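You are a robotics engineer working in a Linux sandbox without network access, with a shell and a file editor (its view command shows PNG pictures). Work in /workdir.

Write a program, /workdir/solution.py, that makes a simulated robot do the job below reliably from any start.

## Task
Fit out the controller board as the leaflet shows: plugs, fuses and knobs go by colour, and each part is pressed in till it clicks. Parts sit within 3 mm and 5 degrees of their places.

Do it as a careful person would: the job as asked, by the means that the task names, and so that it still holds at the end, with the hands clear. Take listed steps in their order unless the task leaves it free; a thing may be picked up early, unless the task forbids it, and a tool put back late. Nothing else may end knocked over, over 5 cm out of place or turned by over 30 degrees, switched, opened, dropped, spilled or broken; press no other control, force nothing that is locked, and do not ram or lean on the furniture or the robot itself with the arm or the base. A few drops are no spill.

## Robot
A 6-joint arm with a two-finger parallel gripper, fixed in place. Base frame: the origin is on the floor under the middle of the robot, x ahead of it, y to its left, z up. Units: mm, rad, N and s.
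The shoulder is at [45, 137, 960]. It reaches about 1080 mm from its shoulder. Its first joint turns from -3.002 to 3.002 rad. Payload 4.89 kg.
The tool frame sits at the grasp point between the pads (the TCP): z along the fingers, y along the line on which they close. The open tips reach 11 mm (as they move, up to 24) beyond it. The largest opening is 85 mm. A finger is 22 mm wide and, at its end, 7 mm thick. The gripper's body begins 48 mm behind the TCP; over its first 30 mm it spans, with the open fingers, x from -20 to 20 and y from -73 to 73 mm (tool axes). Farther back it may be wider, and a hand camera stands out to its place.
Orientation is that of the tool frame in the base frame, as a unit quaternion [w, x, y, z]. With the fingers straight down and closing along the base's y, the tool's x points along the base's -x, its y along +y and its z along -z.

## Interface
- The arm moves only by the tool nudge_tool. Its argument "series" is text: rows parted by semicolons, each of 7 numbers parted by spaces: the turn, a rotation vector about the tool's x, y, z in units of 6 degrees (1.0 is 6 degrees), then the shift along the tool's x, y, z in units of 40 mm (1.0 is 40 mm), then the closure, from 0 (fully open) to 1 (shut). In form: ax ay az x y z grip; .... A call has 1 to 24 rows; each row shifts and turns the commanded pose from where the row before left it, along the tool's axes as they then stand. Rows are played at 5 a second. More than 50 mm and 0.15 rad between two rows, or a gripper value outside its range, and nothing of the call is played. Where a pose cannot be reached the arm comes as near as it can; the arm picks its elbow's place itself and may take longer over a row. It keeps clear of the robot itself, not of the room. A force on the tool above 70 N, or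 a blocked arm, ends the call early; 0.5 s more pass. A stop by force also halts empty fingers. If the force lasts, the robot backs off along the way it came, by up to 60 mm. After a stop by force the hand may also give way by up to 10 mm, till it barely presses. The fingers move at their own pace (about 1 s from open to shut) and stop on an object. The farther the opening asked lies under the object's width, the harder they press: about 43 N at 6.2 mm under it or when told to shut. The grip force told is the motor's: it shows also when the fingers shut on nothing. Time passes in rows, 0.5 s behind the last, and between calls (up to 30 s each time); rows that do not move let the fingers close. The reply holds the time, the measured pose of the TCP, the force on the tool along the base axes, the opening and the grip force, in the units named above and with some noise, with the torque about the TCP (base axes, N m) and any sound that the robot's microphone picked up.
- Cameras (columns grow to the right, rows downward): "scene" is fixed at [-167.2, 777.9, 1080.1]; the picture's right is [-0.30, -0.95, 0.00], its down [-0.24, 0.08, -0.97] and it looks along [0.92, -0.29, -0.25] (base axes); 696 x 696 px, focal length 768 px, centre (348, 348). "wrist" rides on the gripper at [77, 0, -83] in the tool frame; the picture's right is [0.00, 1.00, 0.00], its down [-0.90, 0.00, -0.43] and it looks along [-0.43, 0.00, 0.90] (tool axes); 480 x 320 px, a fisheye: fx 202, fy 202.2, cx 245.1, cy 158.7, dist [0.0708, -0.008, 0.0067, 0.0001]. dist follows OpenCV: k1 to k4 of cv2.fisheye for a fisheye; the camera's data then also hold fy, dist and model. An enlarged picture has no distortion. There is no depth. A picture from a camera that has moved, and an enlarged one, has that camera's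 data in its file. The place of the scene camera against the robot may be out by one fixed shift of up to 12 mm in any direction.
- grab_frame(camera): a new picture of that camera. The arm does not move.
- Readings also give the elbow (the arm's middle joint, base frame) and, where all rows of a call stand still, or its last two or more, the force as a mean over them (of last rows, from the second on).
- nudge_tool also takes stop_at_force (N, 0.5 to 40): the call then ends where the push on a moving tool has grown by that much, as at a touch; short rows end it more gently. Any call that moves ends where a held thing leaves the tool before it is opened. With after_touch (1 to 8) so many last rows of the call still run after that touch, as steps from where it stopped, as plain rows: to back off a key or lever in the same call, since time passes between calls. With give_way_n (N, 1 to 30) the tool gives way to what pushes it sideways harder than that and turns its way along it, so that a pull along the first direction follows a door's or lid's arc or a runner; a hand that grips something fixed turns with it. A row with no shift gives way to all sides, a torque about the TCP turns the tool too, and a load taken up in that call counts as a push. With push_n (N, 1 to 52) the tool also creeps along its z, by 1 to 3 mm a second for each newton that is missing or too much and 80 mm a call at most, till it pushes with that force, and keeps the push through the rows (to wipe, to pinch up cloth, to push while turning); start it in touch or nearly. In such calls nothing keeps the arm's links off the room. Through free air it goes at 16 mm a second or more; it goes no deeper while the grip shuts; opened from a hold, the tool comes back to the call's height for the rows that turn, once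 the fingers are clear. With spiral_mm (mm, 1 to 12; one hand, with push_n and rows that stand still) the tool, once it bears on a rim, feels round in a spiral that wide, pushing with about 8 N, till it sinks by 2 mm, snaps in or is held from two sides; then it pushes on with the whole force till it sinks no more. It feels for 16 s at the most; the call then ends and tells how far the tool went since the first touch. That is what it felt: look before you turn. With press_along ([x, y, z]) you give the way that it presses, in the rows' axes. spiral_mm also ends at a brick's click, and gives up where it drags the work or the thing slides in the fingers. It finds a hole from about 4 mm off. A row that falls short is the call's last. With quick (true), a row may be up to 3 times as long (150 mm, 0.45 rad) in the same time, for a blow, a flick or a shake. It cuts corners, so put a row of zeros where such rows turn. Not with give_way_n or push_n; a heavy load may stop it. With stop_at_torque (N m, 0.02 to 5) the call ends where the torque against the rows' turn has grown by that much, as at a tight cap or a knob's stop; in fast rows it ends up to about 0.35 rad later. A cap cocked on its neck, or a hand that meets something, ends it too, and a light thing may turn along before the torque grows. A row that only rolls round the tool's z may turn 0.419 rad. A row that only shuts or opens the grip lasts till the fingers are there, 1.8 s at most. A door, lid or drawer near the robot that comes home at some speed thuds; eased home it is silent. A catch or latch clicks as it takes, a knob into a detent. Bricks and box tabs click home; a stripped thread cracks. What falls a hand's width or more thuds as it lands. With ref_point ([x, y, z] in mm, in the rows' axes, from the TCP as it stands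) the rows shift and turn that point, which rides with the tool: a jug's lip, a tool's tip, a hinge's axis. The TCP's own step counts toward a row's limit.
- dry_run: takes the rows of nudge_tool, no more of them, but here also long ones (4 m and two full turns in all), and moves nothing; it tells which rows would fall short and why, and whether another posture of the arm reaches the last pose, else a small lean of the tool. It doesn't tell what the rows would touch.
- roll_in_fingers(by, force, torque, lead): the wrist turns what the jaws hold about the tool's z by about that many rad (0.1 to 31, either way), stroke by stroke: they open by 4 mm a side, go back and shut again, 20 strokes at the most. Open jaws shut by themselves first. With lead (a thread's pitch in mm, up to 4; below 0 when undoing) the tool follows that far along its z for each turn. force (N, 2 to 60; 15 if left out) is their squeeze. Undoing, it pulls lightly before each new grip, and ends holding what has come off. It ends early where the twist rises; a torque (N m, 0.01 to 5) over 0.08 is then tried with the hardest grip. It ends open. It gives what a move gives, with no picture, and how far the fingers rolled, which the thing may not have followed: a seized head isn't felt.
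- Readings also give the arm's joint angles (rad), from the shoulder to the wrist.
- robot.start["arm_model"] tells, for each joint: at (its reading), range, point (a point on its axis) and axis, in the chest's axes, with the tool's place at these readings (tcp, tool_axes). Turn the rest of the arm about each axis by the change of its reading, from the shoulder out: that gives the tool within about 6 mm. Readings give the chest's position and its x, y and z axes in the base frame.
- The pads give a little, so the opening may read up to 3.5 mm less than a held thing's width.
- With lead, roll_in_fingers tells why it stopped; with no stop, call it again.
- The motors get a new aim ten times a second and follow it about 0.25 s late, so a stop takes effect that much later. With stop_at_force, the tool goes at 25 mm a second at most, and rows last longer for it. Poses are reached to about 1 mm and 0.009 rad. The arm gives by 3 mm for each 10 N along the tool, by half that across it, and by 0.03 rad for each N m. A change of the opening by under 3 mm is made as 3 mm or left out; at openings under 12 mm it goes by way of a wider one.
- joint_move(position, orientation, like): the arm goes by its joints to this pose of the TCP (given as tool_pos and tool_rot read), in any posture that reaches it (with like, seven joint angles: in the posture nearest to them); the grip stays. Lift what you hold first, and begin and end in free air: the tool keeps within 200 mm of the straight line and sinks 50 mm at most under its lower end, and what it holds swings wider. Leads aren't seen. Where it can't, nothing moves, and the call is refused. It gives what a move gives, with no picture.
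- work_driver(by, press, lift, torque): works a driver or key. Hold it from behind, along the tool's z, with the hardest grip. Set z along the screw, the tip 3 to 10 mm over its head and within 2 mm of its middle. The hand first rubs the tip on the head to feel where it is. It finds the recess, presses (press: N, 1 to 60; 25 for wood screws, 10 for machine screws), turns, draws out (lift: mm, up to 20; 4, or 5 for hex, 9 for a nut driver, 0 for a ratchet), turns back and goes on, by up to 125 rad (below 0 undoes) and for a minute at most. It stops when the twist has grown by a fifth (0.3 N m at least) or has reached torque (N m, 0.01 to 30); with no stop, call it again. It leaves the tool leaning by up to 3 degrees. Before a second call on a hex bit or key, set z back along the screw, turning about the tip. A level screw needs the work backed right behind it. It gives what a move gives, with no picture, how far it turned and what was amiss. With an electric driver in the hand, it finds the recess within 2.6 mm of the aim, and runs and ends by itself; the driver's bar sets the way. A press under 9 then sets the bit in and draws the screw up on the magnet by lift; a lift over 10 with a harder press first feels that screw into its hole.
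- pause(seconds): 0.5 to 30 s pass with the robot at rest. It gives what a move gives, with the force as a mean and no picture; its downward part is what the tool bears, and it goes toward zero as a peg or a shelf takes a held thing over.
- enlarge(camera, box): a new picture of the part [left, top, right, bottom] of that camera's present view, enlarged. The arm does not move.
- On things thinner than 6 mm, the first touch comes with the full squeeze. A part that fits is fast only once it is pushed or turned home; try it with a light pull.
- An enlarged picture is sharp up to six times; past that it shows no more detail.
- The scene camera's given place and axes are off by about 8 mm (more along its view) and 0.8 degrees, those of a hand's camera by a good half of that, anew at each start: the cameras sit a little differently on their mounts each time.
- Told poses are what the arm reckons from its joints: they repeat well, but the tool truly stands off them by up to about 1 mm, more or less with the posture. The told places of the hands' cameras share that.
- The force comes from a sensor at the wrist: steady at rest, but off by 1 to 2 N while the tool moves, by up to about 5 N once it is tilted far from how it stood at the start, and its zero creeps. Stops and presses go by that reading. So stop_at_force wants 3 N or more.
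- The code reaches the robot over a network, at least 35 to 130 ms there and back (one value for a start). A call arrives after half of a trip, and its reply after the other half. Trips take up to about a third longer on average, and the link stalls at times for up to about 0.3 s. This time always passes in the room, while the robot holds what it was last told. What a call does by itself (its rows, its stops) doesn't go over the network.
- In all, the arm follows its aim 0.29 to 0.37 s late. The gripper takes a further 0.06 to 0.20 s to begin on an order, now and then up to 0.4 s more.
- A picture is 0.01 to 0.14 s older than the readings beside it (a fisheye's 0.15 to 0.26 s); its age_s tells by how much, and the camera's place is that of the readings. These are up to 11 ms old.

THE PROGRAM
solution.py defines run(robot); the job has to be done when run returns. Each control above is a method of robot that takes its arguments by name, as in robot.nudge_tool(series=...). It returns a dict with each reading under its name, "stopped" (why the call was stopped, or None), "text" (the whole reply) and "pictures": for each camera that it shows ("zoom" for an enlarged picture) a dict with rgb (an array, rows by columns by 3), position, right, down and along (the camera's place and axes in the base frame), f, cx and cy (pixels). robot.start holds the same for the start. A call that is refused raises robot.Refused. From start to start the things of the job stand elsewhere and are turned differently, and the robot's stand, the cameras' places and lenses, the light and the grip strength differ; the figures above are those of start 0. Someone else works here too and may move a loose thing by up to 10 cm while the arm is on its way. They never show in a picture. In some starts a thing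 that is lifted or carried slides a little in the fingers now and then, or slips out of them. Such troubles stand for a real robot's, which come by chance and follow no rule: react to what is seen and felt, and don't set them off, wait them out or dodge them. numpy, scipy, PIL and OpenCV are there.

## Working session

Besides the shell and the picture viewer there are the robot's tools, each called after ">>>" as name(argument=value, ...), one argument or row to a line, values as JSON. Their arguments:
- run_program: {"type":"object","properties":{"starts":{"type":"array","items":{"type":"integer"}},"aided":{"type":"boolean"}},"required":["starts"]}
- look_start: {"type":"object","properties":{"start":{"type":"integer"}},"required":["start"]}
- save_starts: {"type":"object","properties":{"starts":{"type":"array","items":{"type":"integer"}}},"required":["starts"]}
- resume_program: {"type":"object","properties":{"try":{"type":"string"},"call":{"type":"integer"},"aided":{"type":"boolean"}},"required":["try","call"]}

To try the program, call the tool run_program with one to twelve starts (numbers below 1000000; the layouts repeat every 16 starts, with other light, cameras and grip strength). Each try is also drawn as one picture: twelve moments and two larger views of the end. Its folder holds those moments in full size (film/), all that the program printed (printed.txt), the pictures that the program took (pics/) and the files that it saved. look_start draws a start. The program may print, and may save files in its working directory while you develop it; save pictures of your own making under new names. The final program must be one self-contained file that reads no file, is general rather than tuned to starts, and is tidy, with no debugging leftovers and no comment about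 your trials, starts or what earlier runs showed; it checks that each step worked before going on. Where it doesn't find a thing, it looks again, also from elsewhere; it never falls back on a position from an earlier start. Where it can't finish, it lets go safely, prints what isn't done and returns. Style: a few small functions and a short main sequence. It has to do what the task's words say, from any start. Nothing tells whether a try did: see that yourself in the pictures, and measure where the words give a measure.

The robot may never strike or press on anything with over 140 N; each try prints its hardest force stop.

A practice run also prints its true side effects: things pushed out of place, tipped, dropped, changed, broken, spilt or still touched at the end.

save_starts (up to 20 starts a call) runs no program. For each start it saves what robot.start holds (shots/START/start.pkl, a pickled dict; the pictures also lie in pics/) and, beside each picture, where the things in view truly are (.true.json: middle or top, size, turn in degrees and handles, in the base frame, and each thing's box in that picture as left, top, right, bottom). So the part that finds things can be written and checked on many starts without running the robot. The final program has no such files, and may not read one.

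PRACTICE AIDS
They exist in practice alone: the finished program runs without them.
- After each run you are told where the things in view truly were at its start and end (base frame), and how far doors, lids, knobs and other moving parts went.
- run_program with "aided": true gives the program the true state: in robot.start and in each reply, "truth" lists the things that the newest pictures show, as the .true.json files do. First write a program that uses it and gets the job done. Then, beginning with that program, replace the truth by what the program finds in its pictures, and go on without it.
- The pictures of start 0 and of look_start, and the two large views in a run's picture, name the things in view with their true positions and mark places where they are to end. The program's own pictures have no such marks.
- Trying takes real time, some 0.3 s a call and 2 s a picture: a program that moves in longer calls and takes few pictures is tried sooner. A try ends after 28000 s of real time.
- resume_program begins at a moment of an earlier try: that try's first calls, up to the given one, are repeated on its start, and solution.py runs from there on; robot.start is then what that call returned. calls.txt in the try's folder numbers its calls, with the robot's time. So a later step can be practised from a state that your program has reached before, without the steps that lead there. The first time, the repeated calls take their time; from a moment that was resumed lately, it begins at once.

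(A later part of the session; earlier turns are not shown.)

>>> run_program(
  starts=[200,201,202,203,204,205,206,207],
)

```text
start 200: the program ran to its end; ended at 3889 s after 2113 calls; force stops 2, the hardest at 80 N; side effects: none; picture: runs/019_start200/film.png
truly, at the start (base frame, mm): green terminal plug middle [570.0, 771.0, 757.0], turned 155.0 degrees; orange terminal plug middle [521.0, 705.0, 757.0], turned -131.0 degrees; blue terminal plug middle [523.0, 625.0, 768.0], turned -45.0 degrees; grey terminal plug middle [570.0, 610.0, 763.0], turned -62.0 degrees; white relay middle [454.0, 590.0, 767.0], turned -34.0 degrees; white relay middle [403.0, 707.0, 761.0], turned 117.0 degrees; white relay middle [379.0, 680.0, 762.0], turned -32.0 degrees; red fuse middle [416.0, 557.0, 767.0], turned -45.0 degrees; blue fuse middle [402.0, 501.0, 755.0], turned -77.0 degrees; yellow fuse middle [352.0, 629.0, 759.0], turned -49.0 degrees; plug-in transformer middle [830.0, 202.0, 767.0], turned -157.0 degrees; purple driver card middle [669.0, 236.0, 760.0], turned 129.0 degrees; purple driver card middle [614.0, 287.0, 760.0], turned -98.0 degrees; red knob middle [757.0, 201.0, 764.0], turned -39.0 degrees; white knob middle [693.0, 290.0, 764.0], turned -45.0 degrees; blue knob middle [732.0, 251.0, 764.0], turned -45.0 degrees
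truly, at the end (base frame, mm): green terminal plug middle [598.0, 541.0, 784.0], turned 135.0 degrees; orange terminal plug middle [631.0, 508.0, 784.0], turned 135.0 degrees; blue terminal plug middle [666.0, 473.0, 784.0], turned -45.0 degrees; grey terminal plug middle [704.0, 435.0, 784.0], turned 134.0 degrees; white relay middle [612.0, 458.0, 787.0], turned 136.0 degrees; white relay middle [561.0, 509.0, 787.0], turned 136.0 degrees; white relay middle [586.0, 484.0, 787.0], turned 135.0 degrees; red fuse middle [521.0, 475.0, 783.0], turned 135.0 degrees; blue fuse middle [544.0, 453.0, 783.0], turned 135.0 degrees; yellow fuse middle [558.0, 289.0, 753.0], turned -45.0 degrees; plug-in transformer middle [674.0, 445.0, 787.0], turned -45.0 degrees; purple driver card middle [665.0, 381.0, 792.0], turned -45.0 degrees; purple driver card middle [488.0, 318.0, 757.0], turned -62.0 degrees; red knob middle [592.0, 402.0, 786.0], turned -15.0 degrees; white knob middle [617.0, 376.0, 786.0], turned -53.0 degrees; blue knob middle [643.0, 351.0, 786.0], turned -52.0 degrees
Not done: ['copper transformer', 'purple card', 'yellow fuse']
3888.7 253.774402445 [0, 0, 0, 0, 1, 1, 0, 0, 11, 0, 1, 0, 6, 0, 0, 0] 21

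start 201: the program ran to its end; ended at 3093 s after 1606 calls; force stops 0; side effects: ctl fuse blue on the floor; picture: runs/019_start201/film.png
truly, at the start (base frame, mm): green terminal plug middle [499.0, 923.0, 757.0], turned -146.0 degrees; orange terminal plug middle [542.0, 820.0, 760.0], turned 73.0 degrees; blue terminal plug middle [590.0, 748.0, 763.0], turned 87.0 degrees; grey terminal plug middle [590.0, 700.0, 768.0], turned -45.0 degrees; white relay middle [485.0, 718.0, 767.0], turned 153.0 degrees; white relay middle [375.0, 727.0, 764.0], turned 8.0 degrees; white relay middle [389.0, 663.0, 763.0], turned -135.0 degrees; red fuse middle [458.0, 708.0, 759.0], turned -48.0 degrees; blue fuse middle [445.0, 596.0, 753.0], turned 26.0 degrees; yellow fuse middle [419.0, 738.0, 759.0], turned 97.0 degrees; plug-in transformer middle [902.0, 322.0, 764.0], turned 63.0 degrees; purple driver card middle [828.0, 502.0, 764.0], turned -58.0 degrees; purple driver card middle [745.0, 360.0, 763.0], turned -179.0 degrees; red knob middle [827.0, 349.0, 764.0], turned -143.0 degrees; white knob middle [667.0, 369.0, 760.0], turned -51.0 degrees; blue knob middle [712.0, 325.0, 758.0], turned -172.0 degrees
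truly, at the end (base frame, mm): green terminal plug middle [634.0, 647.0, 784.0], turned 135.0 degrees; orange terminal plug middle [666.0, 614.0, 784.0], turned 135.0 degrees; blue terminal plug middle [701.0, 579.0, 784.0], turned 135.0 degrees; grey terminal plug middle [740.0, 540.0, 784.0], turned -45.0 degrees; white relay middle [647.0, 564.0, 787.0], turned 134.0 degrees; white relay middle [621.0, 590.0, 787.0], turned 135.0 degrees; white relay middle [596.0, 615.0, 787.0], turned 136.0 degrees; red fuse middle [557.0, 581.0, 783.0], turned 135.0 degrees; yellow fuse middle [602.0, 536.0, 783.0], turned 135.0 degrees; plug-in transformer middle [674.0, 537.0, 787.0], turned -45.0 degrees; purple driver card middle [700.0, 487.0, 792.0], turned 135.0 degrees; purple driver card middle [725.0, 512.0, 792.0], turned 135.0 degrees; red knob middle [627.0, 508.0, 786.0], turned -146.0 degrees; white knob middle [652.0, 482.0, 786.0], turned -90.0 degrees; blue knob middle [678.0, 457.0, 786.0], turned 116.0 degrees; controller board middle [651.0, 551.0, 772.0], turned -45.0 degrees
Not done: ['blue fuse']
3093.1 196.200999411 [0, 0, 0, 0, 0, 0, 0, 0, 3, 1, 0, 1, 0, 0, 0, 0] 15

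start 202: the program ran to its end; ended at 2428 s after 1131 calls; force stops 0; side effects: none; picture: runs/019_start202/film.png
truly, at the start (base frame, mm): green terminal plug middle [544.0, 758.0, 757.0], turned -101.0 degrees; orange terminal plug middle [577.0, 703.0, 762.0], turned 178.0 degrees; blue terminal plug middle [559.0, 660.0, 768.0], turned -45.0 degrees; grey terminal plug middle [608.0, 668.0, 763.0], turned 83.0 degrees; white relay middle [461.0, 626.0, 766.0], turned 128.0 degrees; white relay middle [527.0, 555.0, 764.0], turned -52.0 degrees; white relay middle [460.0, 570.0, 764.0], turned -76.0 degrees; red fuse middle [409.0, 594.0, 759.0], turned 71.0 degrees; blue fuse middle [494.0, 475.0, 753.0], turned -20.0 degrees; yellow fuse middle [412.0, 631.0, 767.0], turned -45.0 degrees; plug-in transformer middle [887.0, 281.0, 770.0], turned 116.0 degrees; purple driver card middle [702.0, 341.0, 763.0], turned -141.0 degrees; purple driver card middle [822.0, 180.0, 760.0], turned 167.0 degrees; red knob middle [814.0, 268.0, 764.0], turned 65.0 degrees; white knob middle [777.0, 312.0, 764.0], turned 85.0 degrees; blue knob middle [754.0, 238.0, 764.0], turned 134.0 degrees
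truly, at the end (base frame, mm): green terminal plug middle [634.0, 577.0, 784.0], turned 134.0 degrees; orange terminal plug middle [666.0, 544.0, 784.0], turned 135.0 degrees; blue terminal plug middle [702.0, 508.0, 784.0], turned -45.0 degrees; grey terminal plug middle [739.0, 471.0, 784.0], turned 135.0 degrees; white relay middle [596.0, 545.0, 787.0], turned 136.0 degrees; white relay middle [647.0, 494.0, 787.0], turned 135.0 degrees; white relay middle [621.0, 519.0, 787.0], turned 135.0 degrees; red fuse middle [557.0, 511.0, 783.0], turned -45.0 degrees; blue fuse middle [579.0, 489.0, 783.0], turned -44.0 degrees; yellow fuse middle [601.0, 466.0, 783.0], turned -45.0 degrees; plug-in transformer middle [674.0, 466.0, 787.0], turned -45.0 degrees; purple driver card middle [700.0, 417.0, 792.0], turned 135.0 degrees; purple driver card middle [725.0, 442.0, 792.0], turned 135.0 degrees; red knob middle [627.0, 437.0, 786.0], turned 41.0 degrees; white knob middle [653.0, 412.0, 786.0], turned 54.0 degrees; blue knob middle [678.0, 386.0, 786.0], turned 162.0 degrees
Not done: []
2428.0 145.383055297 [0, 0, 0, 0, 2, 0, 0, 0, 0, 1, 1, 0, 6, 0, 0, 0] 4

start 203: the program ran to its end; ended at 1615 s after 802 calls; force stops 0; side effects: none; picture: runs/019_start203/film.png
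truly, at the start (base frame, mm): green terminal plug middle [532.0, 687.0, 768.0], turned -45.0 degrees; orange terminal plug middle [576.0, 680.0, 763.0], turned 92.0 degrees; blue terminal plug middle [594.0, 625.0, 768.0], turned -45.0 degrees; grey terminal plug middle [649.0, 648.0, 757.0], turned -74.0 degrees; white relay middle [488.0, 677.0, 767.0], turned 163.0 degrees; white relay middle [510.0, 573.0, 764.0], turned 128.0 degrees; white relay middle [487.0, 602.0, 765.0], turned -42.0 degrees; red fuse middle [478.0, 491.0, 753.0], turned -69.0 degrees; blue fuse middle [518.0, 450.0, 753.0], turned 177.0 degrees; yellow fuse middle [428.0, 618.0, 759.0], turned -70.0 degrees; plug-in transformer middle [588.0, 374.0, 764.0], turned 46.0 degrees; purple driver card middle [829.0, 359.0, 766.0], turned 157.0 degrees; purple driver card middle [954.0, 248.0, 761.0], turned -98.0 degrees; red knob middle [841.0, 212.0, 764.0], turned -45.0 degrees; white knob middle [732.0, 230.0, 758.0], turned 84.0 degrees; blue knob middle [800.0, 226.0, 764.0], turned 111.0 degrees
truly, at the end (base frame, mm): green terminal plug middle [662.0, 539.0, 784.0], turned -44.0 degrees; orange terminal plug middle [696.0, 507.0, 784.0], turned 136.0 degrees; blue terminal plug middle [731.0, 473.0, 784.0], turned -44.0 degrees; grey terminal plug middle [770.0, 435.0, 784.0], turned -44.0 degrees; white relay middle [677.0, 457.0, 787.0], turned -44.0 degrees; white relay middle [651.0, 482.0, 787.0], turned 136.0 degrees; white relay middle [625.0, 507.0, 787.0], turned 136.0 degrees; red fuse middle [586.0, 472.0, 783.0], turned -44.0 degrees; blue fuse middle [594.0, 315.0, 753.0], turned -46.0 degrees; yellow fuse middle [428.0, 618.0, 759.0], turned -71.0 degrees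; plug-in transformer middle [705.0, 430.0, 787.0], turned -44.0 degrees; purple driver card middle [757.0, 406.0, 792.0], turned 136.0 degrees; purple driver card middle [732.0, 380.0, 792.0], turned 136.0 degrees; red knob middle [842.0, 212.0, 764.0], turned -45.0 degrees; white knob middle [732.0, 230.0, 758.0], turned 84.0 degrees; blue knob middle [800.0, 226.0, 764.0], turned 110.0 degrees
Not done: ['blue fuse', 'yellow fuse', 'red knob', 'white knob', 'blue knob']
1614.5 129.857239962 [0, 0, 0, 2, 0, 2, 0, 0, 0, 0, 0, 12, 14, 14, 14, 14] 5

start 204: the program ran to its end; ended at 1499 s after 723 calls; force stops 0; side effects: none; picture: runs/019_start204/film.png
truly, at the start (base frame, mm): green terminal plug middle [477.0, 673.0, 763.0], turned 24.0 degrees; orange terminal plug middle [590.0, 696.0, 757.0], turned 29.0 degrees; blue terminal plug middle [559.0, 590.0, 768.0], turned -45.0 degrees; grey terminal plug middle [613.0, 616.0, 757.0], turned 2.0 degrees; white relay middle [416.0, 611.0, 766.0], turned 21.0 degrees; white relay middle [537.0, 489.0, 766.0], turned -100.0 degrees; white relay middle [446.0, 503.0, 764.0], turned -119.0 degrees; red fuse middle [487.0, 525.0, 759.0], turned 116.0 degrees; blue fuse middle [490.0, 483.0, 767.0], turned -45.0 degrees; yellow fuse middle [372.0, 561.0, 759.0], turned -29.0 degrees; plug-in transformer middle [777.0, 305.0, 770.0], turned -170.0 degrees; purple driver card middle [850.0, 306.0, 765.0], turned -121.0 degrees; purple driver card middle [597.0, 309.0, 760.0], turned 158.0 degrees; red knob middle [835.0, 169.0, 764.0], turned -155.0 degrees; white knob middle [793.0, 238.0, 764.0], turned -98.0 degrees; blue knob middle [751.0, 160.0, 762.0], turned 177.0 degrees
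truly, at the end (base frame, mm): green terminal plug middle [632.0, 505.0, 784.0], turned 136.0 degrees; orange terminal plug middle [665.0, 472.0, 784.0], turned 135.0 degrees; blue terminal plug middle [700.0, 437.0, 784.0], turned -45.0 degrees; grey terminal plug middle [739.0, 399.0, 784.0], turned 135.0 degrees; white relay middle [595.0, 473.0, 787.0], turned 136.0 degrees; white relay middle [620.0, 447.0, 787.0], turned 135.0 degrees; white relay middle [646.0, 422.0, 787.0], turned 135.0 degrees; red fuse middle [489.0, 338.0, 753.0], turned -104.0 degrees; blue fuse middle [490.0, 483.0, 767.0], turned -45.0 degrees; yellow fuse middle [372.0, 561.0, 759.0], turned -29.0 degrees; plug-in transformer middle [674.0, 395.0, 787.0], turned -44.0 degrees; purple driver card middle [699.0, 345.0, 792.0], turned 135.0 degrees; purple driver card middle [725.0, 371.0, 792.0], turned 135.0 degrees; red knob middle [835.0, 169.0, 764.0], turned -155.0 degrees; white knob middle [793.0, 238.0, 764.0], turned -98.0 degrees; blue knob middle [750.0, 159.0, 762.0], turned 177.0 degrees
Not done: ['red fuse', 'blue fuse', 'yellow fuse', 'red knob', 'white knob', 'blue knob']
1498.6 116.52198397 [0, 0, 0, 0, 2, 0, 0, 0, 0, 0, 8, 14, 14, 14, 14, 14] 1

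start 205: the program ran to its end; ended at 1212 s after 556 calls; force stops 0; side effects: none; picture: runs/019_start205/film.png
truly, at the start (base frame, mm): green terminal plug middle [473.0, 700.0, 760.0], turned -53.0 degrees; orange terminal plug middle [573.0, 644.0, 760.0], turned 22.0 degrees; blue terminal plug middle [558.0, 590.0, 768.0], turned -45.0 degrees; grey terminal plug middle [612.0, 588.0, 763.0], turned -151.0 degrees; white relay middle [482.0, 582.0, 767.0], turned 111.0 degrees; white relay middle [492.0, 505.0, 764.0], turned -133.0 degrees; white relay middle [471.0, 452.0, 764.0], turned 146.0 degrees; red fuse middle [389.0, 505.0, 753.0], turned 75.0 degrees; blue fuse middle [511.0, 461.0, 759.0], turned 45.0 degrees; yellow fuse middle [367.0, 557.0, 759.0], turned 119.0 degrees; plug-in transformer middle [866.0, 174.0, 767.0], turned -139.0 degrees; purple driver card middle [834.0, 133.0, 761.0], turned -97.0 degrees; purple driver card middle [789.0, 328.0, 766.0], turned -149.0 degrees; red knob middle [798.0, 196.0, 764.0], turned -94.0 degrees; white knob middle [649.0, 253.0, 758.0], turned -103.0 degrees; blue knob middle [701.0, 196.0, 758.0], turned 107.0 degrees
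truly, at the end (base frame, mm): green terminal plug middle [633.0, 506.0, 784.0], turned 135.0 degrees; orange terminal plug middle [666.0, 473.0, 784.0], turned 136.0 degrees; blue terminal plug middle [701.0, 438.0, 784.0], turned -45.0 degrees; grey terminal plug middle [739.0, 400.0, 784.0], turned 135.0 degrees; white relay middle [647.0, 423.0, 787.0], turned -45.0 degrees; white relay middle [621.0, 449.0, 787.0], turned 135.0 degrees; white relay middle [596.0, 474.0, 787.0], turned 136.0 degrees; red fuse middle [510.0, 333.0, 753.0], turned 16.0 degrees; blue fuse middle [511.0, 461.0, 759.0], turned 45.0 degrees; yellow fuse middle [368.0, 557.0, 759.0], turned 119.0 degrees; plug-in transformer middle [674.0, 396.0, 787.0], turned 135.0 degrees; purple driver card middle [700.0, 346.0, 792.0], turned -45.0 degrees; purple driver card middle [725.0, 372.0, 792.0], turned 135.0 degrees; white knob middle [649.0, 253.0, 758.0], turned -103.0 degrees; blue knob middle [701.0, 196.0, 758.0], turned 107.0 degrees; controller board middle [651.0, 411.0, 772.0], turned -45.0 degrees
Not done: ['red fuse', 'blue fuse', 'yellow fuse', 'red knob', 'white knob', 'blue knob']
1212.0 103.859932549 [0, 0, 0, 0, 0, 1, 0, 1, 0, 0, 13, 14, 14, 14, 14, 14] 2

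start 206: the program ran to its end; ended at 917 s after 449 calls; force stops 0; side effects: none; picture: runs/019_start206/film.png
truly, at the start (base frame, mm): green terminal plug middle [455.0, 817.0, 763.0], turned -140.0 degrees; orange terminal plug middle [457.0, 762.0, 768.0], turned -45.0 degrees; blue terminal plug middle [488.0, 731.0, 768.0], turned -45.0 degrees; grey terminal plug middle [519.0, 700.0, 768.0], turned -45.0 degrees; white relay middle [294.0, 707.0, 764.0], turned 147.0 degrees; white relay middle [418.0, 757.0, 766.0], turned -26.0 degrees; white relay middle [529.0, 436.0, 758.0], turned 42.0 degrees; red fuse middle [374.0, 638.0, 759.0], turned 9.0 degrees; blue fuse middle [422.0, 544.0, 753.0], turned -45.0 degrees; yellow fuse middle [370.0, 688.0, 759.0], turned 62.0 degrees; plug-in transformer middle [877.0, 368.0, 765.0], turned 104.0 degrees; purple driver card middle [806.0, 336.0, 763.0], turned 39.0 degrees; purple driver card middle [749.0, 275.0, 763.0], turned -159.0 degrees; red knob middle [703.0, 290.0, 764.0], turned 53.0 degrees; white knob middle [636.0, 387.0, 764.0], turned -48.0 degrees; blue knob middle [618.0, 346.0, 758.0], turned -101.0 degrees
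truly, at the end (base frame, mm): green terminal plug middle [563.0, 647.0, 784.0], turned 135.0 degrees; orange terminal plug middle [595.0, 615.0, 784.0], turned -45.0 degrees; blue terminal plug middle [630.0, 579.0, 784.0], turned 135.0 degrees; grey terminal plug middle [668.0, 541.0, 784.0], turned -45.0 degrees; white relay middle [550.0, 590.0, 787.0], turned 135.0 degrees; white relay middle [576.0, 564.0, 787.0], turned 135.0 degrees; white relay middle [525.0, 616.0, 787.0], turned 136.0 degrees; red fuse middle [374.0, 639.0, 759.0], turned 9.0 degrees; blue fuse middle [422.0, 544.0, 753.0], turned -45.0 degrees; yellow fuse middle [370.0, 689.0, 759.0], turned 62.0 degrees; plug-in transformer middle [604.0, 537.0, 787.0], turned 135.0 degrees; purple driver card middle [644.0, 503.0, 783.0], turned 135.0 degrees; purple driver card middle [749.0, 276.0, 763.0], turned -159.0 degrees; red knob middle [703.0, 290.0, 764.0], turned 53.0 degrees; white knob middle [636.0, 387.0, 764.0], turned -48.0 degrees; blue knob middle [618.0, 346.0, 758.0], turned -101.0 degrees
Not done: ['purple card', 'purple card', 'red fuse', 'blue fuse', 'yellow fuse', 'red knob', 'white knob', 'blue knob']
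917.4 104.79815379 [0, 0, 0, 0, 0, 0, 1, 0, 14, 14, 14, 14, 14, 14, 14, 14] 3

start 207: the program ran to its end; ended at 2171 s after 1085 calls; force stops 0; side effects: none; picture: runs/019_start207/film.png
truly, at the start (base frame, mm): green terminal plug middle [534.0, 747.0, 761.0], turned 100.0 degrees; orange terminal plug middle [569.0, 701.0, 763.0], turned 9.0 degrees; blue terminal plug middle [622.0, 718.0, 757.0], turned -129.0 degrees; grey terminal plug middle [590.0, 629.0, 768.0], turned -45.0 degrees; white relay middle [338.0, 631.0, 758.0], turned 5.0 degrees; white relay middle [401.0, 705.0, 761.0], turned -3.0 degrees; white relay middle [487.0, 616.0, 767.0], turned -12.0 degrees; red fuse middle [432.0, 585.0, 759.0], turned -65.0 degrees; blue fuse middle [468.0, 540.0, 759.0], turned 107.0 degrees; yellow fuse middle [397.0, 652.0, 759.0], turned -57.0 degrees; plug-in transformer middle [907.0, 298.0, 770.0], turned -86.0 degrees; purple driver card middle [859.0, 213.0, 757.0], turned 3.0 degrees; purple driver card middle [592.0, 384.0, 761.0], turned -74.0 degrees; red knob middle [779.0, 239.0, 764.0], turned 150.0 degrees; white knob middle [725.0, 296.0, 764.0], turned 104.0 degrees; blue knob middle [767.0, 286.0, 764.0], turned -45.0 degrees
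truly, at the end (base frame, mm): green terminal plug middle [634.0, 576.0, 784.0], turned 135.0 degrees; orange terminal plug middle [666.0, 544.0, 784.0], turned 136.0 degrees; blue terminal plug middle [701.0, 509.0, 784.0], turned 135.0 degrees; grey terminal plug middle [739.0, 471.0, 784.0], turned -45.0 degrees; white relay middle [621.0, 519.0, 787.0], turned 135.0 degrees; white relay middle [596.0, 545.0, 787.0], turned 135.0 degrees; white relay middle [647.0, 494.0, 787.0], turned 135.0 degrees; red fuse middle [556.0, 511.0, 783.0], turned 135.0 degrees; blue fuse middle [560.0, 453.0, 762.0], turned -45.0 degrees; yellow fuse middle [475.0, 433.0, 753.0], turned -172.0 degrees; plug-in transformer middle [674.0, 466.0, 787.0], turned -45.0 degrees; purple driver card middle [725.0, 442.0, 792.0], turned 135.0 degrees; purple driver card middle [700.0, 417.0, 792.0], turned 135.0 degrees; red knob middle [780.0, 239.0, 764.0], turned 150.0 degrees; white knob middle [725.0, 296.0, 764.0], turned 104.0 degrees; blue knob middle [768.0, 287.0, 764.0], turned -45.0 degrees
Not done: ['blue fuse', 'yellow fuse', 'red knob', 'white knob', 'blue knob']
2170.6 135.0938851 [0, 0, 0, 0, 0, 0, 0, 0, 1, 0, 0, 4, 13, 14, 14, 14] 8
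```

```bash
cd /workdir/runs; for d in 019_*; do echo == $d $(cat $d/printed.txt | tail -3); grep "TROUBLE\|shove" $d/log.txt | cut -c1-130; done
```

```text
== 019_start200 Not done: ['copper transformer', 'purple card', 'yellow fuse'] 3888.7 253.774402445 [0, 0, 0, 0, 1, 1, 0, 0, 11, 0, 1, 0, 6, 0, 0, 0] 21
 419.5 TROUBLE copper transformer stopped in row 6: the held thing left the tool; the commanded pose is now the measured one
1282.2 TROUBLE white relay the part has moved
1654.2 TROUBLE purple card the part does not go in
1766.6 TROUBLE purple card the part does not go in
1886.4 TROUBLE purple card the part does not go in
2001.1 TROUBLE purple card the part does not go in
2121.7 TROUBLE purple card the part does not go in
2238.3 TROUBLE purple card the part does not go in
2365.3 TROUBLE purple card the part does not go in
2365.3 TROUBLE aside there is no way there
2554.8 TROUBLE purple card something is in the fingers' way
2577.1 TROUBLE purple card something is in the fingers' way
2624.2 TROUBLE purple card there is no way there
2743.0 TROUBLE purple card the part does not go in
2747.3 TROUBLE aside stopped in row 18: the force on the tool passed its limit at 80 N (the readings are from after the stop); the
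2919.1 TROUBLE red fuse the part was lost over its socket
3175.6 TROUBLE yellow fuse the part does not sit in the fingers as it should
3318.7 TROUBLE yellow fuse stopped in row 21: the held thing left the tool; the commanded pose is now the measured one
3475.1 shove [-46.58 -23.81  46.36] [-36.   0.   0.]
3504.0 shove [-122.65  -41.67   39.86] [-9.32 34.77  0.  ]
3542.3 shove [-125.46  -15.84   30.36] [ 0. 24.  0.]
3571.2 shove [-101.78   30.16   46.36] [-24.   0.   0.]
== 019_start201 Not done: ['blue fuse'] 3093.1 196.200999411 [0, 0, 0, 0, 0, 0, 0, 0, 3, 1, 0, 1, 0, 0, 0, 0] 15
 970.9 TROUBLE purple card the part does not go in
 970.9 TROUBLE aside there is no way there
1246.3 TROUBLE purple card the part does not go in
1371.0 TROUBLE purple card the part does not go in
1542.2 TROUBLE purple card the part does not go in
1913.3 TROUBLE blue fuse stopped in row 10: the held thing left the tool; the commanded pose is now the measured one
== 019_start202 Not done: [] 2428.0 145.383055297 [0, 0, 0, 0, 2, 0, 0, 0, 0, 1, 1, 0, 6, 0, 0, 0] 4
 450.7 TROUBLE copper transformer stopped in row 6: the held thing left the tool; the commanded pose is now the measured one
 652.2 TROUBLE copper transformer the part does not go in
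1052.8 TROUBLE purple card the part does not go in
1195.2 TROUBLE red fuse stopped in row 7: the held thing left the tool; the commanded pose is now the measured one
1597.5 TROUBLE yellow fuse there is no way there
1723.3 shove [-249.75  -42.05   31.86] [ -0. -36.   0.]
1884.0 TROUBLE yellow fuse the part does not go in
2002.8 TROUBLE yellow fuse the part does not go in
2118.2 TROUBLE yellow fuse the part does not go in
2236.4 TROUBLE yellow fuse the part does not go in
== 019_start203 Not done: ['blue fuse', 'yellow fuse', 'red knob', 'white knob', 'blue knob'] 1614.5 129.857239962 [0, 0, 0, 2, 0, 2, 0, 0, 0, 0, 0, 12, 14, 14, 14, 14] 5
 350.9 TROUBLE grey plug stopped in row 9: the held thing left the tool; the commanded pose is now the measured one
 503.8 TROUBLE grey plug stopped in row 8: the held thing left the tool; the commanded pose is now the measured one
 761.5 TROUBLE white relay stopped in row 24: the held thing left the tool; the commanded pose is now the measured one
 915.0 TROUBLE white relay stopped in row 21: the held thing left the tool; the commanded pose is now the measured one
1598.5 TROUBLE blue fuse the board is not where it was
1610.6 TROUBLE blue fuse the board was not found
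1612.3 TROUBLE blue fuse the board was not found
1613.4 TROUBLE blue fuse the board was not found
1614.5 TROUBLE blue fuse the board was not found
1614.5 TROUBLE blue fuse the board was not found
1614.5 TROUBLE blue fuse the board was not found
1614.5 TROUBLE blue fuse the board was not found
1614.5 TROUBLE blue fuse the board was not found
1614.5 TROUBLE blue fuse the board was not found
1614.5 TROUBLE blue fuse the board was not found
1614.5 TROUBLE blue fuse the board was not found
1614.5 TROUBLE yellow fuse the board was not found
1614.5 TROUBLE yellow fuse the board was not found
1614.5 TROUBLE yellow fuse the board was not found
1614.5 TROUBLE yellow fuse the board was not found
1614.5 TROUBLE yellow fuse the board was not found
1614.5 TROUBLE yellow fuse the board was not found
1614.5 TROUBLE yellow fuse the board was not found
1614.5 TROUBLE yellow fuse the board was not found
1614.5 TROUBLE yellow fuse the board was not found
1614.5 TROUBLE yellow fuse the board was not found
1614.5 TROUBLE yellow fuse the board was not found
1614.5 TROUBLE yellow fuse the board was not found
1614.5 TROUBLE yellow fuse the board was not found
1614.5 TROUBLE yellow fuse the board was not found
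1614.5 TROUBLE red knob the board was not found
1614.5 TROUBLE red knob the board was not found
1614.5 TROUBLE red knob the board was not found
1614.5 TROUBLE red knob the board was not found
1614.5 TROUBLE red knob the board was not found
1614.5 TROUBLE red knob the board was not found
1614.5 TROUBLE red knob the board was not found
1614.5 TROUBLE red knob the board was not found
1614.5 TROUBLE red knob the board was not found
1614.5 TROUBLE red knob the board was not found
1614.5 TROUBLE red knob the board was not found
1614.5 TROUBLE red knob the board was not found
1614.5 TROUBLE red knob the board was not found
1614.5 TROUBLE red knob the board was not found
1614.5 TROUBLE white knob the board was not found
1614.5 TROUBLE white knob the board was not found
1614.5 TROUBLE white knob the board was not found
1614.5 TROUBLE white knob the board was not found
1614.5 TROUBLE white knob the board was not found
1614.5 TROUBLE white knob the board was not found
1614.5 TROUBLE white knob the board was not found
1614.5 TROUBLE white knob the board was not found
1614.5 TROUBLE white knob the board was not found
1614.5 TROUBLE white knob the board was not found
1614.5 TROUBLE white knob the board was not found
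1614.5 TROUBLE white knob the board was not found
1614.5 TROUBLE white knob the board was not found
1614.5 TROUBLE white knob the board was not found
1614.5 TROUBLE blue knob the board was not found
1614.5 TROUBLE blue knob the board was not found
1614.5 TROUBLE blue knob the board was not found
1614.5 TROUBLE blue knob the board was not found
1614.5 TROUBLE blue knob the board was not found
1614.5 TROUBLE blue knob the board was not found
1614.5 TROUBLE blue knob the board was not found
1614.5 TROUBLE blue knob the board was not found
1614.5 TROUBLE blue knob the board was not found
1614.5 TROUBLE blue knob the board was not found
1614.5 TROUBLE blue knob the board was not found
1614.5 TROUBLE blue knob the board was not found
1614.5 TROUBLE blue knob the board was not found
1614.5 TROUBLE blue knob the board was not found
== 019_start204 Not done: ['red fuse', 'blue fuse', 'yellow fuse', 'red knob', 'white knob', 'blue knob'] 1498.6 116.52198397 [0, 0, 0, 0, 2, 0, 0, 0, 0, 0, 8, 14, 14, 14, 14, 14] 1
 415.1 TROUBLE copper transformer the part does not go in
 514.4 TROUBLE copper transformer the part does not go in
1176.9 TROUBLE red fuse the part does not go in
1338.5 TROUBLE red fuse the part does not go in
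1403.9 TROUBLE red fuse the board is not where it was
1416.7 TROUBLE red fuse the board was not found
1418.4 TROUBLE red fuse the board was not found
1419.6 TROUBLE red fuse the board was not found
1420.7 TROUBLE red fuse the board was not found
1421.8 TROUBLE red fuse the board was not found
1422.9 TROUBLE blue fuse the board was not found
1424.0 TROUBLE blue fuse the board was not found
1425.1 TROUBLE blue fuse the board was not found
1426.2 TROUBLE blue fuse the board was not found
1427.3 TROUBLE blue fuse the board was not found
1428.4 TROUBLE blue fuse the board was not found
1429.5 TROUBLE blue fuse the board was not found
1430.6 TROUBLE blue fuse the board was not found
1431.7 TROUBLE blue fuse the board was not found
1432.8 TROUBLE blue fuse the board was not found
1433.8 TROUBLE blue fuse the board was not found
1434.9 TROUBLE blue fuse the board was not found
1436.0 TROUBLE blue fuse the board was not found
1437.1 TROUBLE blue fuse the board was not found
1438.2 TROUBLE yellow fuse the board was not found
1439.3 TROUBLE yellow fuse the board was not found
1440.3 TROUBLE yellow fuse the board was not found
1441.4 TROUBLE yellow fuse the board was not found
1442.5 TROUBLE yellow fuse the board was not found
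1443.6 TROUBLE yellow fuse the board was not found
1444.7 TROUBLE yellow fuse the board was not found
1445.7 TROUBLE yellow fuse the board was not found
1446.8 TROUBLE yellow fuse the board was not found
1447.9 TROUBLE yellow fuse the board was not found
1448.9 TROUBLE yellow fuse the board was not found
1450.0 TROUBLE yellow fuse the board was not found
1451.1 TROUBLE yellow fuse the board was not found
1452.1 TROUBLE yellow fuse the board was not found
1453.2 TROUBLE red knob the board was not found
1454.3 TROUBLE red knob the board was not found
1455.3 TROUBLE red knob the board was not found
1456.5 TROUBLE red knob the board was not found
1457.5 TROUBLE red knob the board was not found
1458.7 TROUBLE red knob the board was not found
1459.7 TROUBLE red knob the board was not found
1460.8 TROUBLE red knob the board was not found
1461.9 TROUBLE red knob the board was not found
1463.0 TROUBLE red knob the board was not found
1464.1 TROUBLE red knob the board was not found
1465.2 TROUBLE red knob the board was not found
1466.3 TROUBLE red knob the board was not found
1467.4 TROUBLE red knob the board was not found
1468.5 TROUBLE white knob the board was not found
1469.5 TROUBLE white knob the board was not found
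1470.6 TROUBLE white knob the board was not found
1471.7 TROUBLE white knob the board was not found
1472.8 TROUBLE white knob the board was not found
1473.9 TROUBLE white knob the board was not found
1475.0 TROUBLE white knob the board was not found
1476.1 TROUBLE white knob the board was not found
1477.1 TROUBLE white knob the board was not found
1478.2 TROUBLE white knob the board was not found
1479.3 TROUBLE white knob the board was not found
1480.4 TROUBLE white knob the board was not found
1481.4 TROUBLE white knob the board was not found
1482.5 TROUBLE white knob the board was not found
1483.6 TROUBLE blue knob the board was not found
1484.7 TROUBLE blue knob the board was not found
1485.8 TROUBLE blue knob the board was not found
1486.8 TROUBLE blue knob the board was not found
1487.9 TROUBLE blue knob the board was not found
1489.0 TROUBLE blue knob the board was not found
1490.0 TROUBLE blue knob the board was not found
1491.1 TROUBLE blue knob the board was not found
1492.1 TROUBLE blue knob the board was not found
1493.2 TROUBLE blue knob the board was not found
1494.3 TROUBLE blue knob the board was not found
1495.4 TROUBLE blue knob the board was not found
1496.4 TROUBLE blue knob the board was not found
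1497.5 TROUBLE blue knob the board was not found
== 019_start205 Not done: ['red fuse', 'blue fuse', 'yellow fuse', 'red knob', 'white knob', 'blue knob'] 1212.0 103.859932549 [0, 0, 0, 0, 0, 1, 0, 1, 0, 0, 13, 14, 14, 14, 14, 14] 2
 435.4 TROUBLE white relay stopped in row 17: the held thing left the tool; the commanded pose is now the measured one
 762.4 TROUBLE white relay the part does not go in
1122.1 TROUBLE red fuse the part does not go in
1190.2 TROUBLE red fuse the board is not where it was
1207.0 TROUBLE red fuse the board was not found
1208.8 TROUBLE red fuse the board was not found
1209.8 TROUBLE red fuse the board was not found
1210.9 TROUBLE red fuse the board was not found
1212.0 TROUBLE red fuse the board was not found
1212.0 TROUBLE red fuse the board was not found
1212.0 TROUBLE red fuse the board was not found
1212.0 TROUBLE red fuse the board was not found
1212.0 TROUBLE red fuse the board was not found
1212.0 TROUBLE red fuse the board was not found
1212.0 TROUBLE red fuse the board was not found
1212.0 TROUBLE blue fuse the board was not found
1212.0 TROUBLE blue fuse the board was not found
1212.0 TROUBLE blue fuse the board was not found
1212.0 TROUBLE blue fuse the board was not found
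1212.0 TROUBLE blue fuse the board was not found
1212.0 TROUBLE blue fuse the board was not found
1212.0 TROUBLE blue fuse the board was not found
1212.0 TROUBLE blue fuse the board was not found
1212.0 TROUBLE blue fuse the board was not found
1212.0 TROUBLE blue fuse the board was not found
1212.0 TROUBLE blue fuse the board was not found
1212.0 TROUBLE blue fuse the board was not found
1212.0 TROUBLE blue fuse the board was not found
1212.0 TROUBLE blue fuse the board was not found
1212.0 TROUBLE yellow fuse the board was not found
1212.0 TROUBLE yellow fuse the board was not found
1212.0 TROUBLE yellow fuse the board was not found
1212.0 TROUBLE yellow fuse the board was not found
1212.0 TROUBLE yellow fuse the board was not found
1212.0 TROUBLE yellow fuse the board was not found
1212.0 TROUBLE yellow fuse the board was not found
1212.0 TROUBLE yellow fuse the board was not found
1212.0 TROUBLE yellow fuse the board was not found
1212.0 TROUBLE yellow fuse the board was not found
1212.0 TROUBLE yellow fuse the board was not found
1212.0 TROUBLE yellow fuse the board was not found
1212.0 TROUBLE yellow fuse the board was not found
1212.0 TROUBLE yellow fuse the board was not found
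1212.0 TROUBLE red knob the board was not found
1212.0 TROUBLE red knob the board was not found
1212.0 TROUBLE red knob the board was not found
1212.0 TROUBLE red knob the board was not found
1212.0 TROUBLE red knob the board was not found
1212.0 TROUBLE red knob the board was not found
1212.0 TROUBLE red knob the board was not found
1212.0 TROUBLE red knob the board was not found
1212.0 TROUBLE red knob the board was not found
1212.0 TROUBLE red knob the board was not found
1212.0 TROUBLE red knob the board was not found
1212.0 TROUBLE red knob the board was not found
1212.0 TROUBLE red knob the board was not found
1212.0 TROUBLE red knob the board was not found
1212.0 TROUBLE white knob the board was not found
1212.0 TROUBLE white knob the board was not found
1212.0 TROUBLE white knob the board was not found
1212.0 TROUBLE white knob the board was not found
1212.0 TROUBLE white knob the board was not found
1212.0 TROUBLE white knob the board was not found
1212.0 TROUBLE white knob the board was not found
1212.0 TROUBLE white knob the board was not found
1212.0 TROUBLE white knob the board was not found
1212.0 TROUBLE white knob the board was not found
1212.0 TROUBLE white knob the board was not found
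1212.0 TROUBLE white knob the board was not found
1212.0 TROUBLE white knob the board was not found
1212.0 TROUBLE white knob the board was not found
1212.0 TROUBLE blue knob the board was not found
1212.0 TROUBLE blue knob the board was not found
1212.0 TROUBLE blue knob the board was not found
1212.0 TROUBLE blue knob the board was not found
1212.0 TROUBLE blue knob the board was not found
1212.0 TROUBLE blue knob the board was not found
1212.0 TROUBLE blue knob the board was not found
1212.0 TROUBLE blue knob the board was not found
1212.0 TROUBLE blue knob the board was not found
1212.0 TROUBLE blue knob the board was not found
1212.0 TROUBLE blue knob the board was not found
1212.0 TROUBLE blue knob the board was not found
1212.0 TROUBLE blue knob the board was not found
1212.0 TROUBLE blue knob the board was not found
== 019_start206 Not done: ['purple card', 'purple card', 'red fuse', 'blue fuse', 'yellow fuse', 'red knob', 'white knob', 'blue knob'] 917.4 104.79815379 [0, 0, 0, 0, 0, 0, 1, 0, 14, 14, 14, 14, 14, 14, 14, 14] 3
 626.8 TROUBLE white relay stopped in row 8: the held thing left the tool; the commanded pose is now the measured one
 912.3 TROUBLE purple card the board is not where it was
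 912.3 TROUBLE aside there is no way there
 917.4 TROUBLE purple card the board was not found
 917.4 TROUBLE purple card the board was not found
 917.4 TROUBLE purple card the board was not found
 917.4 TROUBLE purple card the board was not found
 917.4 TROUBLE purple card the board was not found
 917.4 TROUBLE purple card the board was not found
 917.4 TROUBLE purple card the board was not found
 917.4 TROUBLE purple card the board was not found
 917.4 TROUBLE purple card the board was not found
 917.4 TROUBLE purple card the board was not found
 917.4 TROUBLE purple card the board was not found
 917.4 TROUBLE purple card the board was not found
 917.4 TROUBLE purple card the board was not found
 917.4 TROUBLE purple card the board was not found
 917.4 TROUBLE purple card the board was not found
 917.4 TROUBLE purple card the board was not found
 917.4 TROUBLE purple card the board was not found
 917.4 TROUBLE purple card the board was not found
 917.4 TROUBLE purple card the board was not found
 917.4 TROUBLE purple card the board was not found
 917.4 TROUBLE purple card the board was not found
 917.4 TROUBLE purple card the board was not found
 917.4 TROUBLE purple card the board was not found
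 917.4 TROUBLE purple card the board was not found
 917.4 TROUBLE purple card the board was not found
 917.4 TROUBLE purple card the board was not found
 917.4 TROUBLE purple card the board was not found
 917.4 TROUBLE red fuse the board was not found
 917.4 TROUBLE red fuse the board was not found
 917.4 TROUBLE red fuse the board was not found
 917.4 TROUBLE red fuse the board was not found
 917.4 TROUBLE red fuse the board was not found
 917.4 TROUBLE red fuse the board was not found
 917.4 TROUBLE red fuse the board was not found
 917.4 TROUBLE red fuse the board was not found
 917.4 TROUBLE red fuse the board was not found
 917.4 TROUBLE red fuse the board was not found
 917.4 TROUBLE red fuse the board was not found
 917.4 TROUBLE red fuse the board was not found
 917.4 TROUBLE red fuse the board was not found
 917.4 TROUBLE red fuse the board was not found
 917.4 TROUBLE blue fuse the board was not found
 917.4 TROUBLE blue fuse the board was not found
 917.4 TROUBLE blue fuse the board was not found
 917.4 TROUBLE blue fuse the board was not found
 917.4 TROUBLE blue fuse the board was not found
 917.4 TROUBLE blue fuse the board was not found
 917.4 TROUBLE blue fuse the board was not found
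 917.4 TROUBLE blue fuse the board was not found
 917.4 TROUBLE blue fuse the board was not found
 917.4 TROUBLE blue fuse the board was not found
 917.4 TROUBLE blue fuse the board was not found
 917.4 TROUBLE blue fuse the board was not found
 917.4 TROUBLE blue fuse the board was not found
 917.4 TROUBLE blue fuse the board was not found
 917.4 TROUBLE yellow fuse the board was not found
 917.4 TROUBLE yellow fuse the board was not found
 917.4 TROUBLE yellow fuse the board was not found
 917.4 TROUBLE yellow fuse the board was not found
 917.4 TROUBLE yellow fuse the board was not found
 917.4 TROUBLE yellow fuse the board was not found
 917.4 TROUBLE yellow fuse the board was not found
 917.4 TROUBLE yellow fuse the board was not found
 917.4 TROUBLE yellow fuse the board was not found
 917.4 TROUBLE yellow fuse the board was not found
 917.4 TROUBLE yellow fuse the board was not found
 917.4 TROUBLE yellow fuse the board was not found
 917.4 TROUBLE yellow fuse the board was not found
 917.4 TROUBLE yellow fuse the board was not found
 917.4 TROUBLE red knob the board was not found
 917.4 TROUBLE red knob the board was not found
 917.4 TROUBLE red knob the board was not found
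 917.4 TROUBLE red knob the board was not found
 917.4 TROUBLE red knob the board was not found
 917.4 TROUBLE red knob the board was not found
 917.4 TROUBLE red knob the board was not found
 917.4 TROUBLE red knob the board was not found
 917.4 TROUBLE red knob the board was not found
 917.4 TROUBLE red knob the board was not found
 917.4 TROUBLE red knob the board was not found
 917.4 TROUBLE red knob the board was not found
 917.4 TROUBLE red knob the board was not found
 917.4 TROUBLE red knob the board was not found
 917.4 TROUBLE white knob the board was not found
 917.4 TROUBLE white knob the board was not found
 917.4 TROUBLE white knob the board was not found
 917.4 TROUBLE white knob the board was not found
 917.4 TROUBLE white knob the board was not found
 917.4 TROUBLE white knob the board was not found
 917.4 TROUBLE white knob the board was not found
 917.4 TROUBLE white knob the board was not found
 917.4 TROUBLE white knob the board was not found
 917.4 TROUBLE white knob the board was not found
 917.4 TROUBLE white knob the board was not found
 917.4 TROUBLE white knob the board was not found
 917.4 TROUBLE white knob the board was not found
 917.4 TROUBLE white knob the board was not found
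 917.4 TROUBLE blue knob the board was not found
 917.4 TROUBLE blue knob the board was not found
 917.4 TROUBLE blue knob the board was not found
 917.4 TROUBLE blue knob the board was not found
 917.4 TROUBLE blue knob the board was not found
 917.4 TROUBLE blue knob the board was not found
 917.4 TROUBLE blue knob the board was not found
 917.4 TROUBLE blue knob the board was not found
 917.4 TROUBLE blue knob the board was not found
 917.4 TROUBLE blue knob the board was not found
 917.4 TROUBLE blue knob the board was not found
 917.4 TROUBLE blue knob the board was not found
 917.4 TROUBLE blue knob the board was not found
 917.4 TROUBLE blue knob the board was not found
== 019_start207 Not done: ['blue fuse', 'yellow fuse', 'red knob', 'white knob', 'blue knob'] 2170.6 135.0938851 [0, 0, 0, 0, 0, 0, 0, 0, 1, 0, 0, 4, 13, 14, 14, 14] 8
 736.3 TROUBLE purple card the part does not go in
1069.2 TROUBLE blue fuse the part does not go in
1193.0 TROUBLE blue fuse the part does not go in
1193.0 TROUBLE aside there is no way there
1472.7 TROUBLE blue fuse the part does not go in
1592.3 TROUBLE blue fuse the part does not go in
1592.3 TROUBLE aside there is no way there
2155.8 TROUBLE yellow fuse the board is not where it was
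2167.0 TROUBLE yellow fuse the board was not found
2168.5 TROUBLE yellow fuse the board was not found
2169.5 TROUBLE yellow fuse the board was not found
2170.6 TROUBLE yellow fuse the board was not found
2170.6 TROUBLE yellow fuse the board was not found
2170.6 TROUBLE yellow fuse the board was not found
2170.6 TROUBLE yellow fuse the board was not found
2170.6 TROUBLE yellow fuse the board was not found
2170.6 TROUBLE yellow fuse the board was not found
2170.6 TROUBLE yellow fuse the board was not found
2170.6 TROUBLE yellow fuse the board was not found
2170.6 TROUBLE yellow fuse the board was not found
2170.6 TROUBLE red knob the board was not found
2170.6 TROUBLE red knob the board was not found
2170.6 TROUBLE red knob the board was not found
2170.6 TROUBLE red knob the board was not found
2170.6 TROUBLE red knob the board was not found
2170.6 TROUBLE red knob the board was not found
2170.6 TROUBLE red knob the board was not found
2170.6 TROUBLE red knob the board was not found
2170.6 TROUBLE red knob the board was not found
2170.6 TROUBLE red knob the board was not found
2170.6 TROUBLE red knob the board was not found
2170.6 TROUBLE red knob the board was not found
2170.6 TROUBLE red knob the board was not found
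2170.6 TROUBLE red knob the board was not found
2170.6 TROUBLE white knob the board was not found
2170.6 TROUBLE white knob the board was not found
2170.6 TROUBLE white knob the board was not found
2170.6 TROUBLE white knob the board was not found
2170.6 TROUBLE white knob the board was not found
2170.6 TROUBLE white knob the board was not found
2170.6 TROUBLE white knob the board was not found
2170.6 TROUBLE white knob the board was not found
2170.6 TROUBLE white knob the board was not found
2170.6 TROUBLE white knob the board was not found
2170.6 TROUBLE white knob the board was not found
2170.6 TROUBLE white knob the board was not found
2170.6 TROUBLE white knob the board was not found
2170.6 TROUBLE white knob the board was not found
2170.6 TROUBLE blue knob the board was not found
2170.6 TROUBLE blue knob the board was not found
2170.6 TROUBLE blue knob the board was not found
2170.6 TROUBLE blue knob the board was not found
2170.6 TROUBLE blue knob the board was not found
2170.6 TROUBLE blue knob the board was not found
2170.6 TROUBLE blue knob the board was not found
2170.6 TROUBLE blue knob the board was not found
2170.6 TROUBLE blue knob the board was not found
2170.6 TROUBLE blue knob the board was not found
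2170.6 TROUBLE blue knob the board was not found
2170.6 TROUBLE blue knob the board was not found
2170.6 TROUBLE blue knob the board was not found
2170.6 TROUBLE blue knob the board was not found
```

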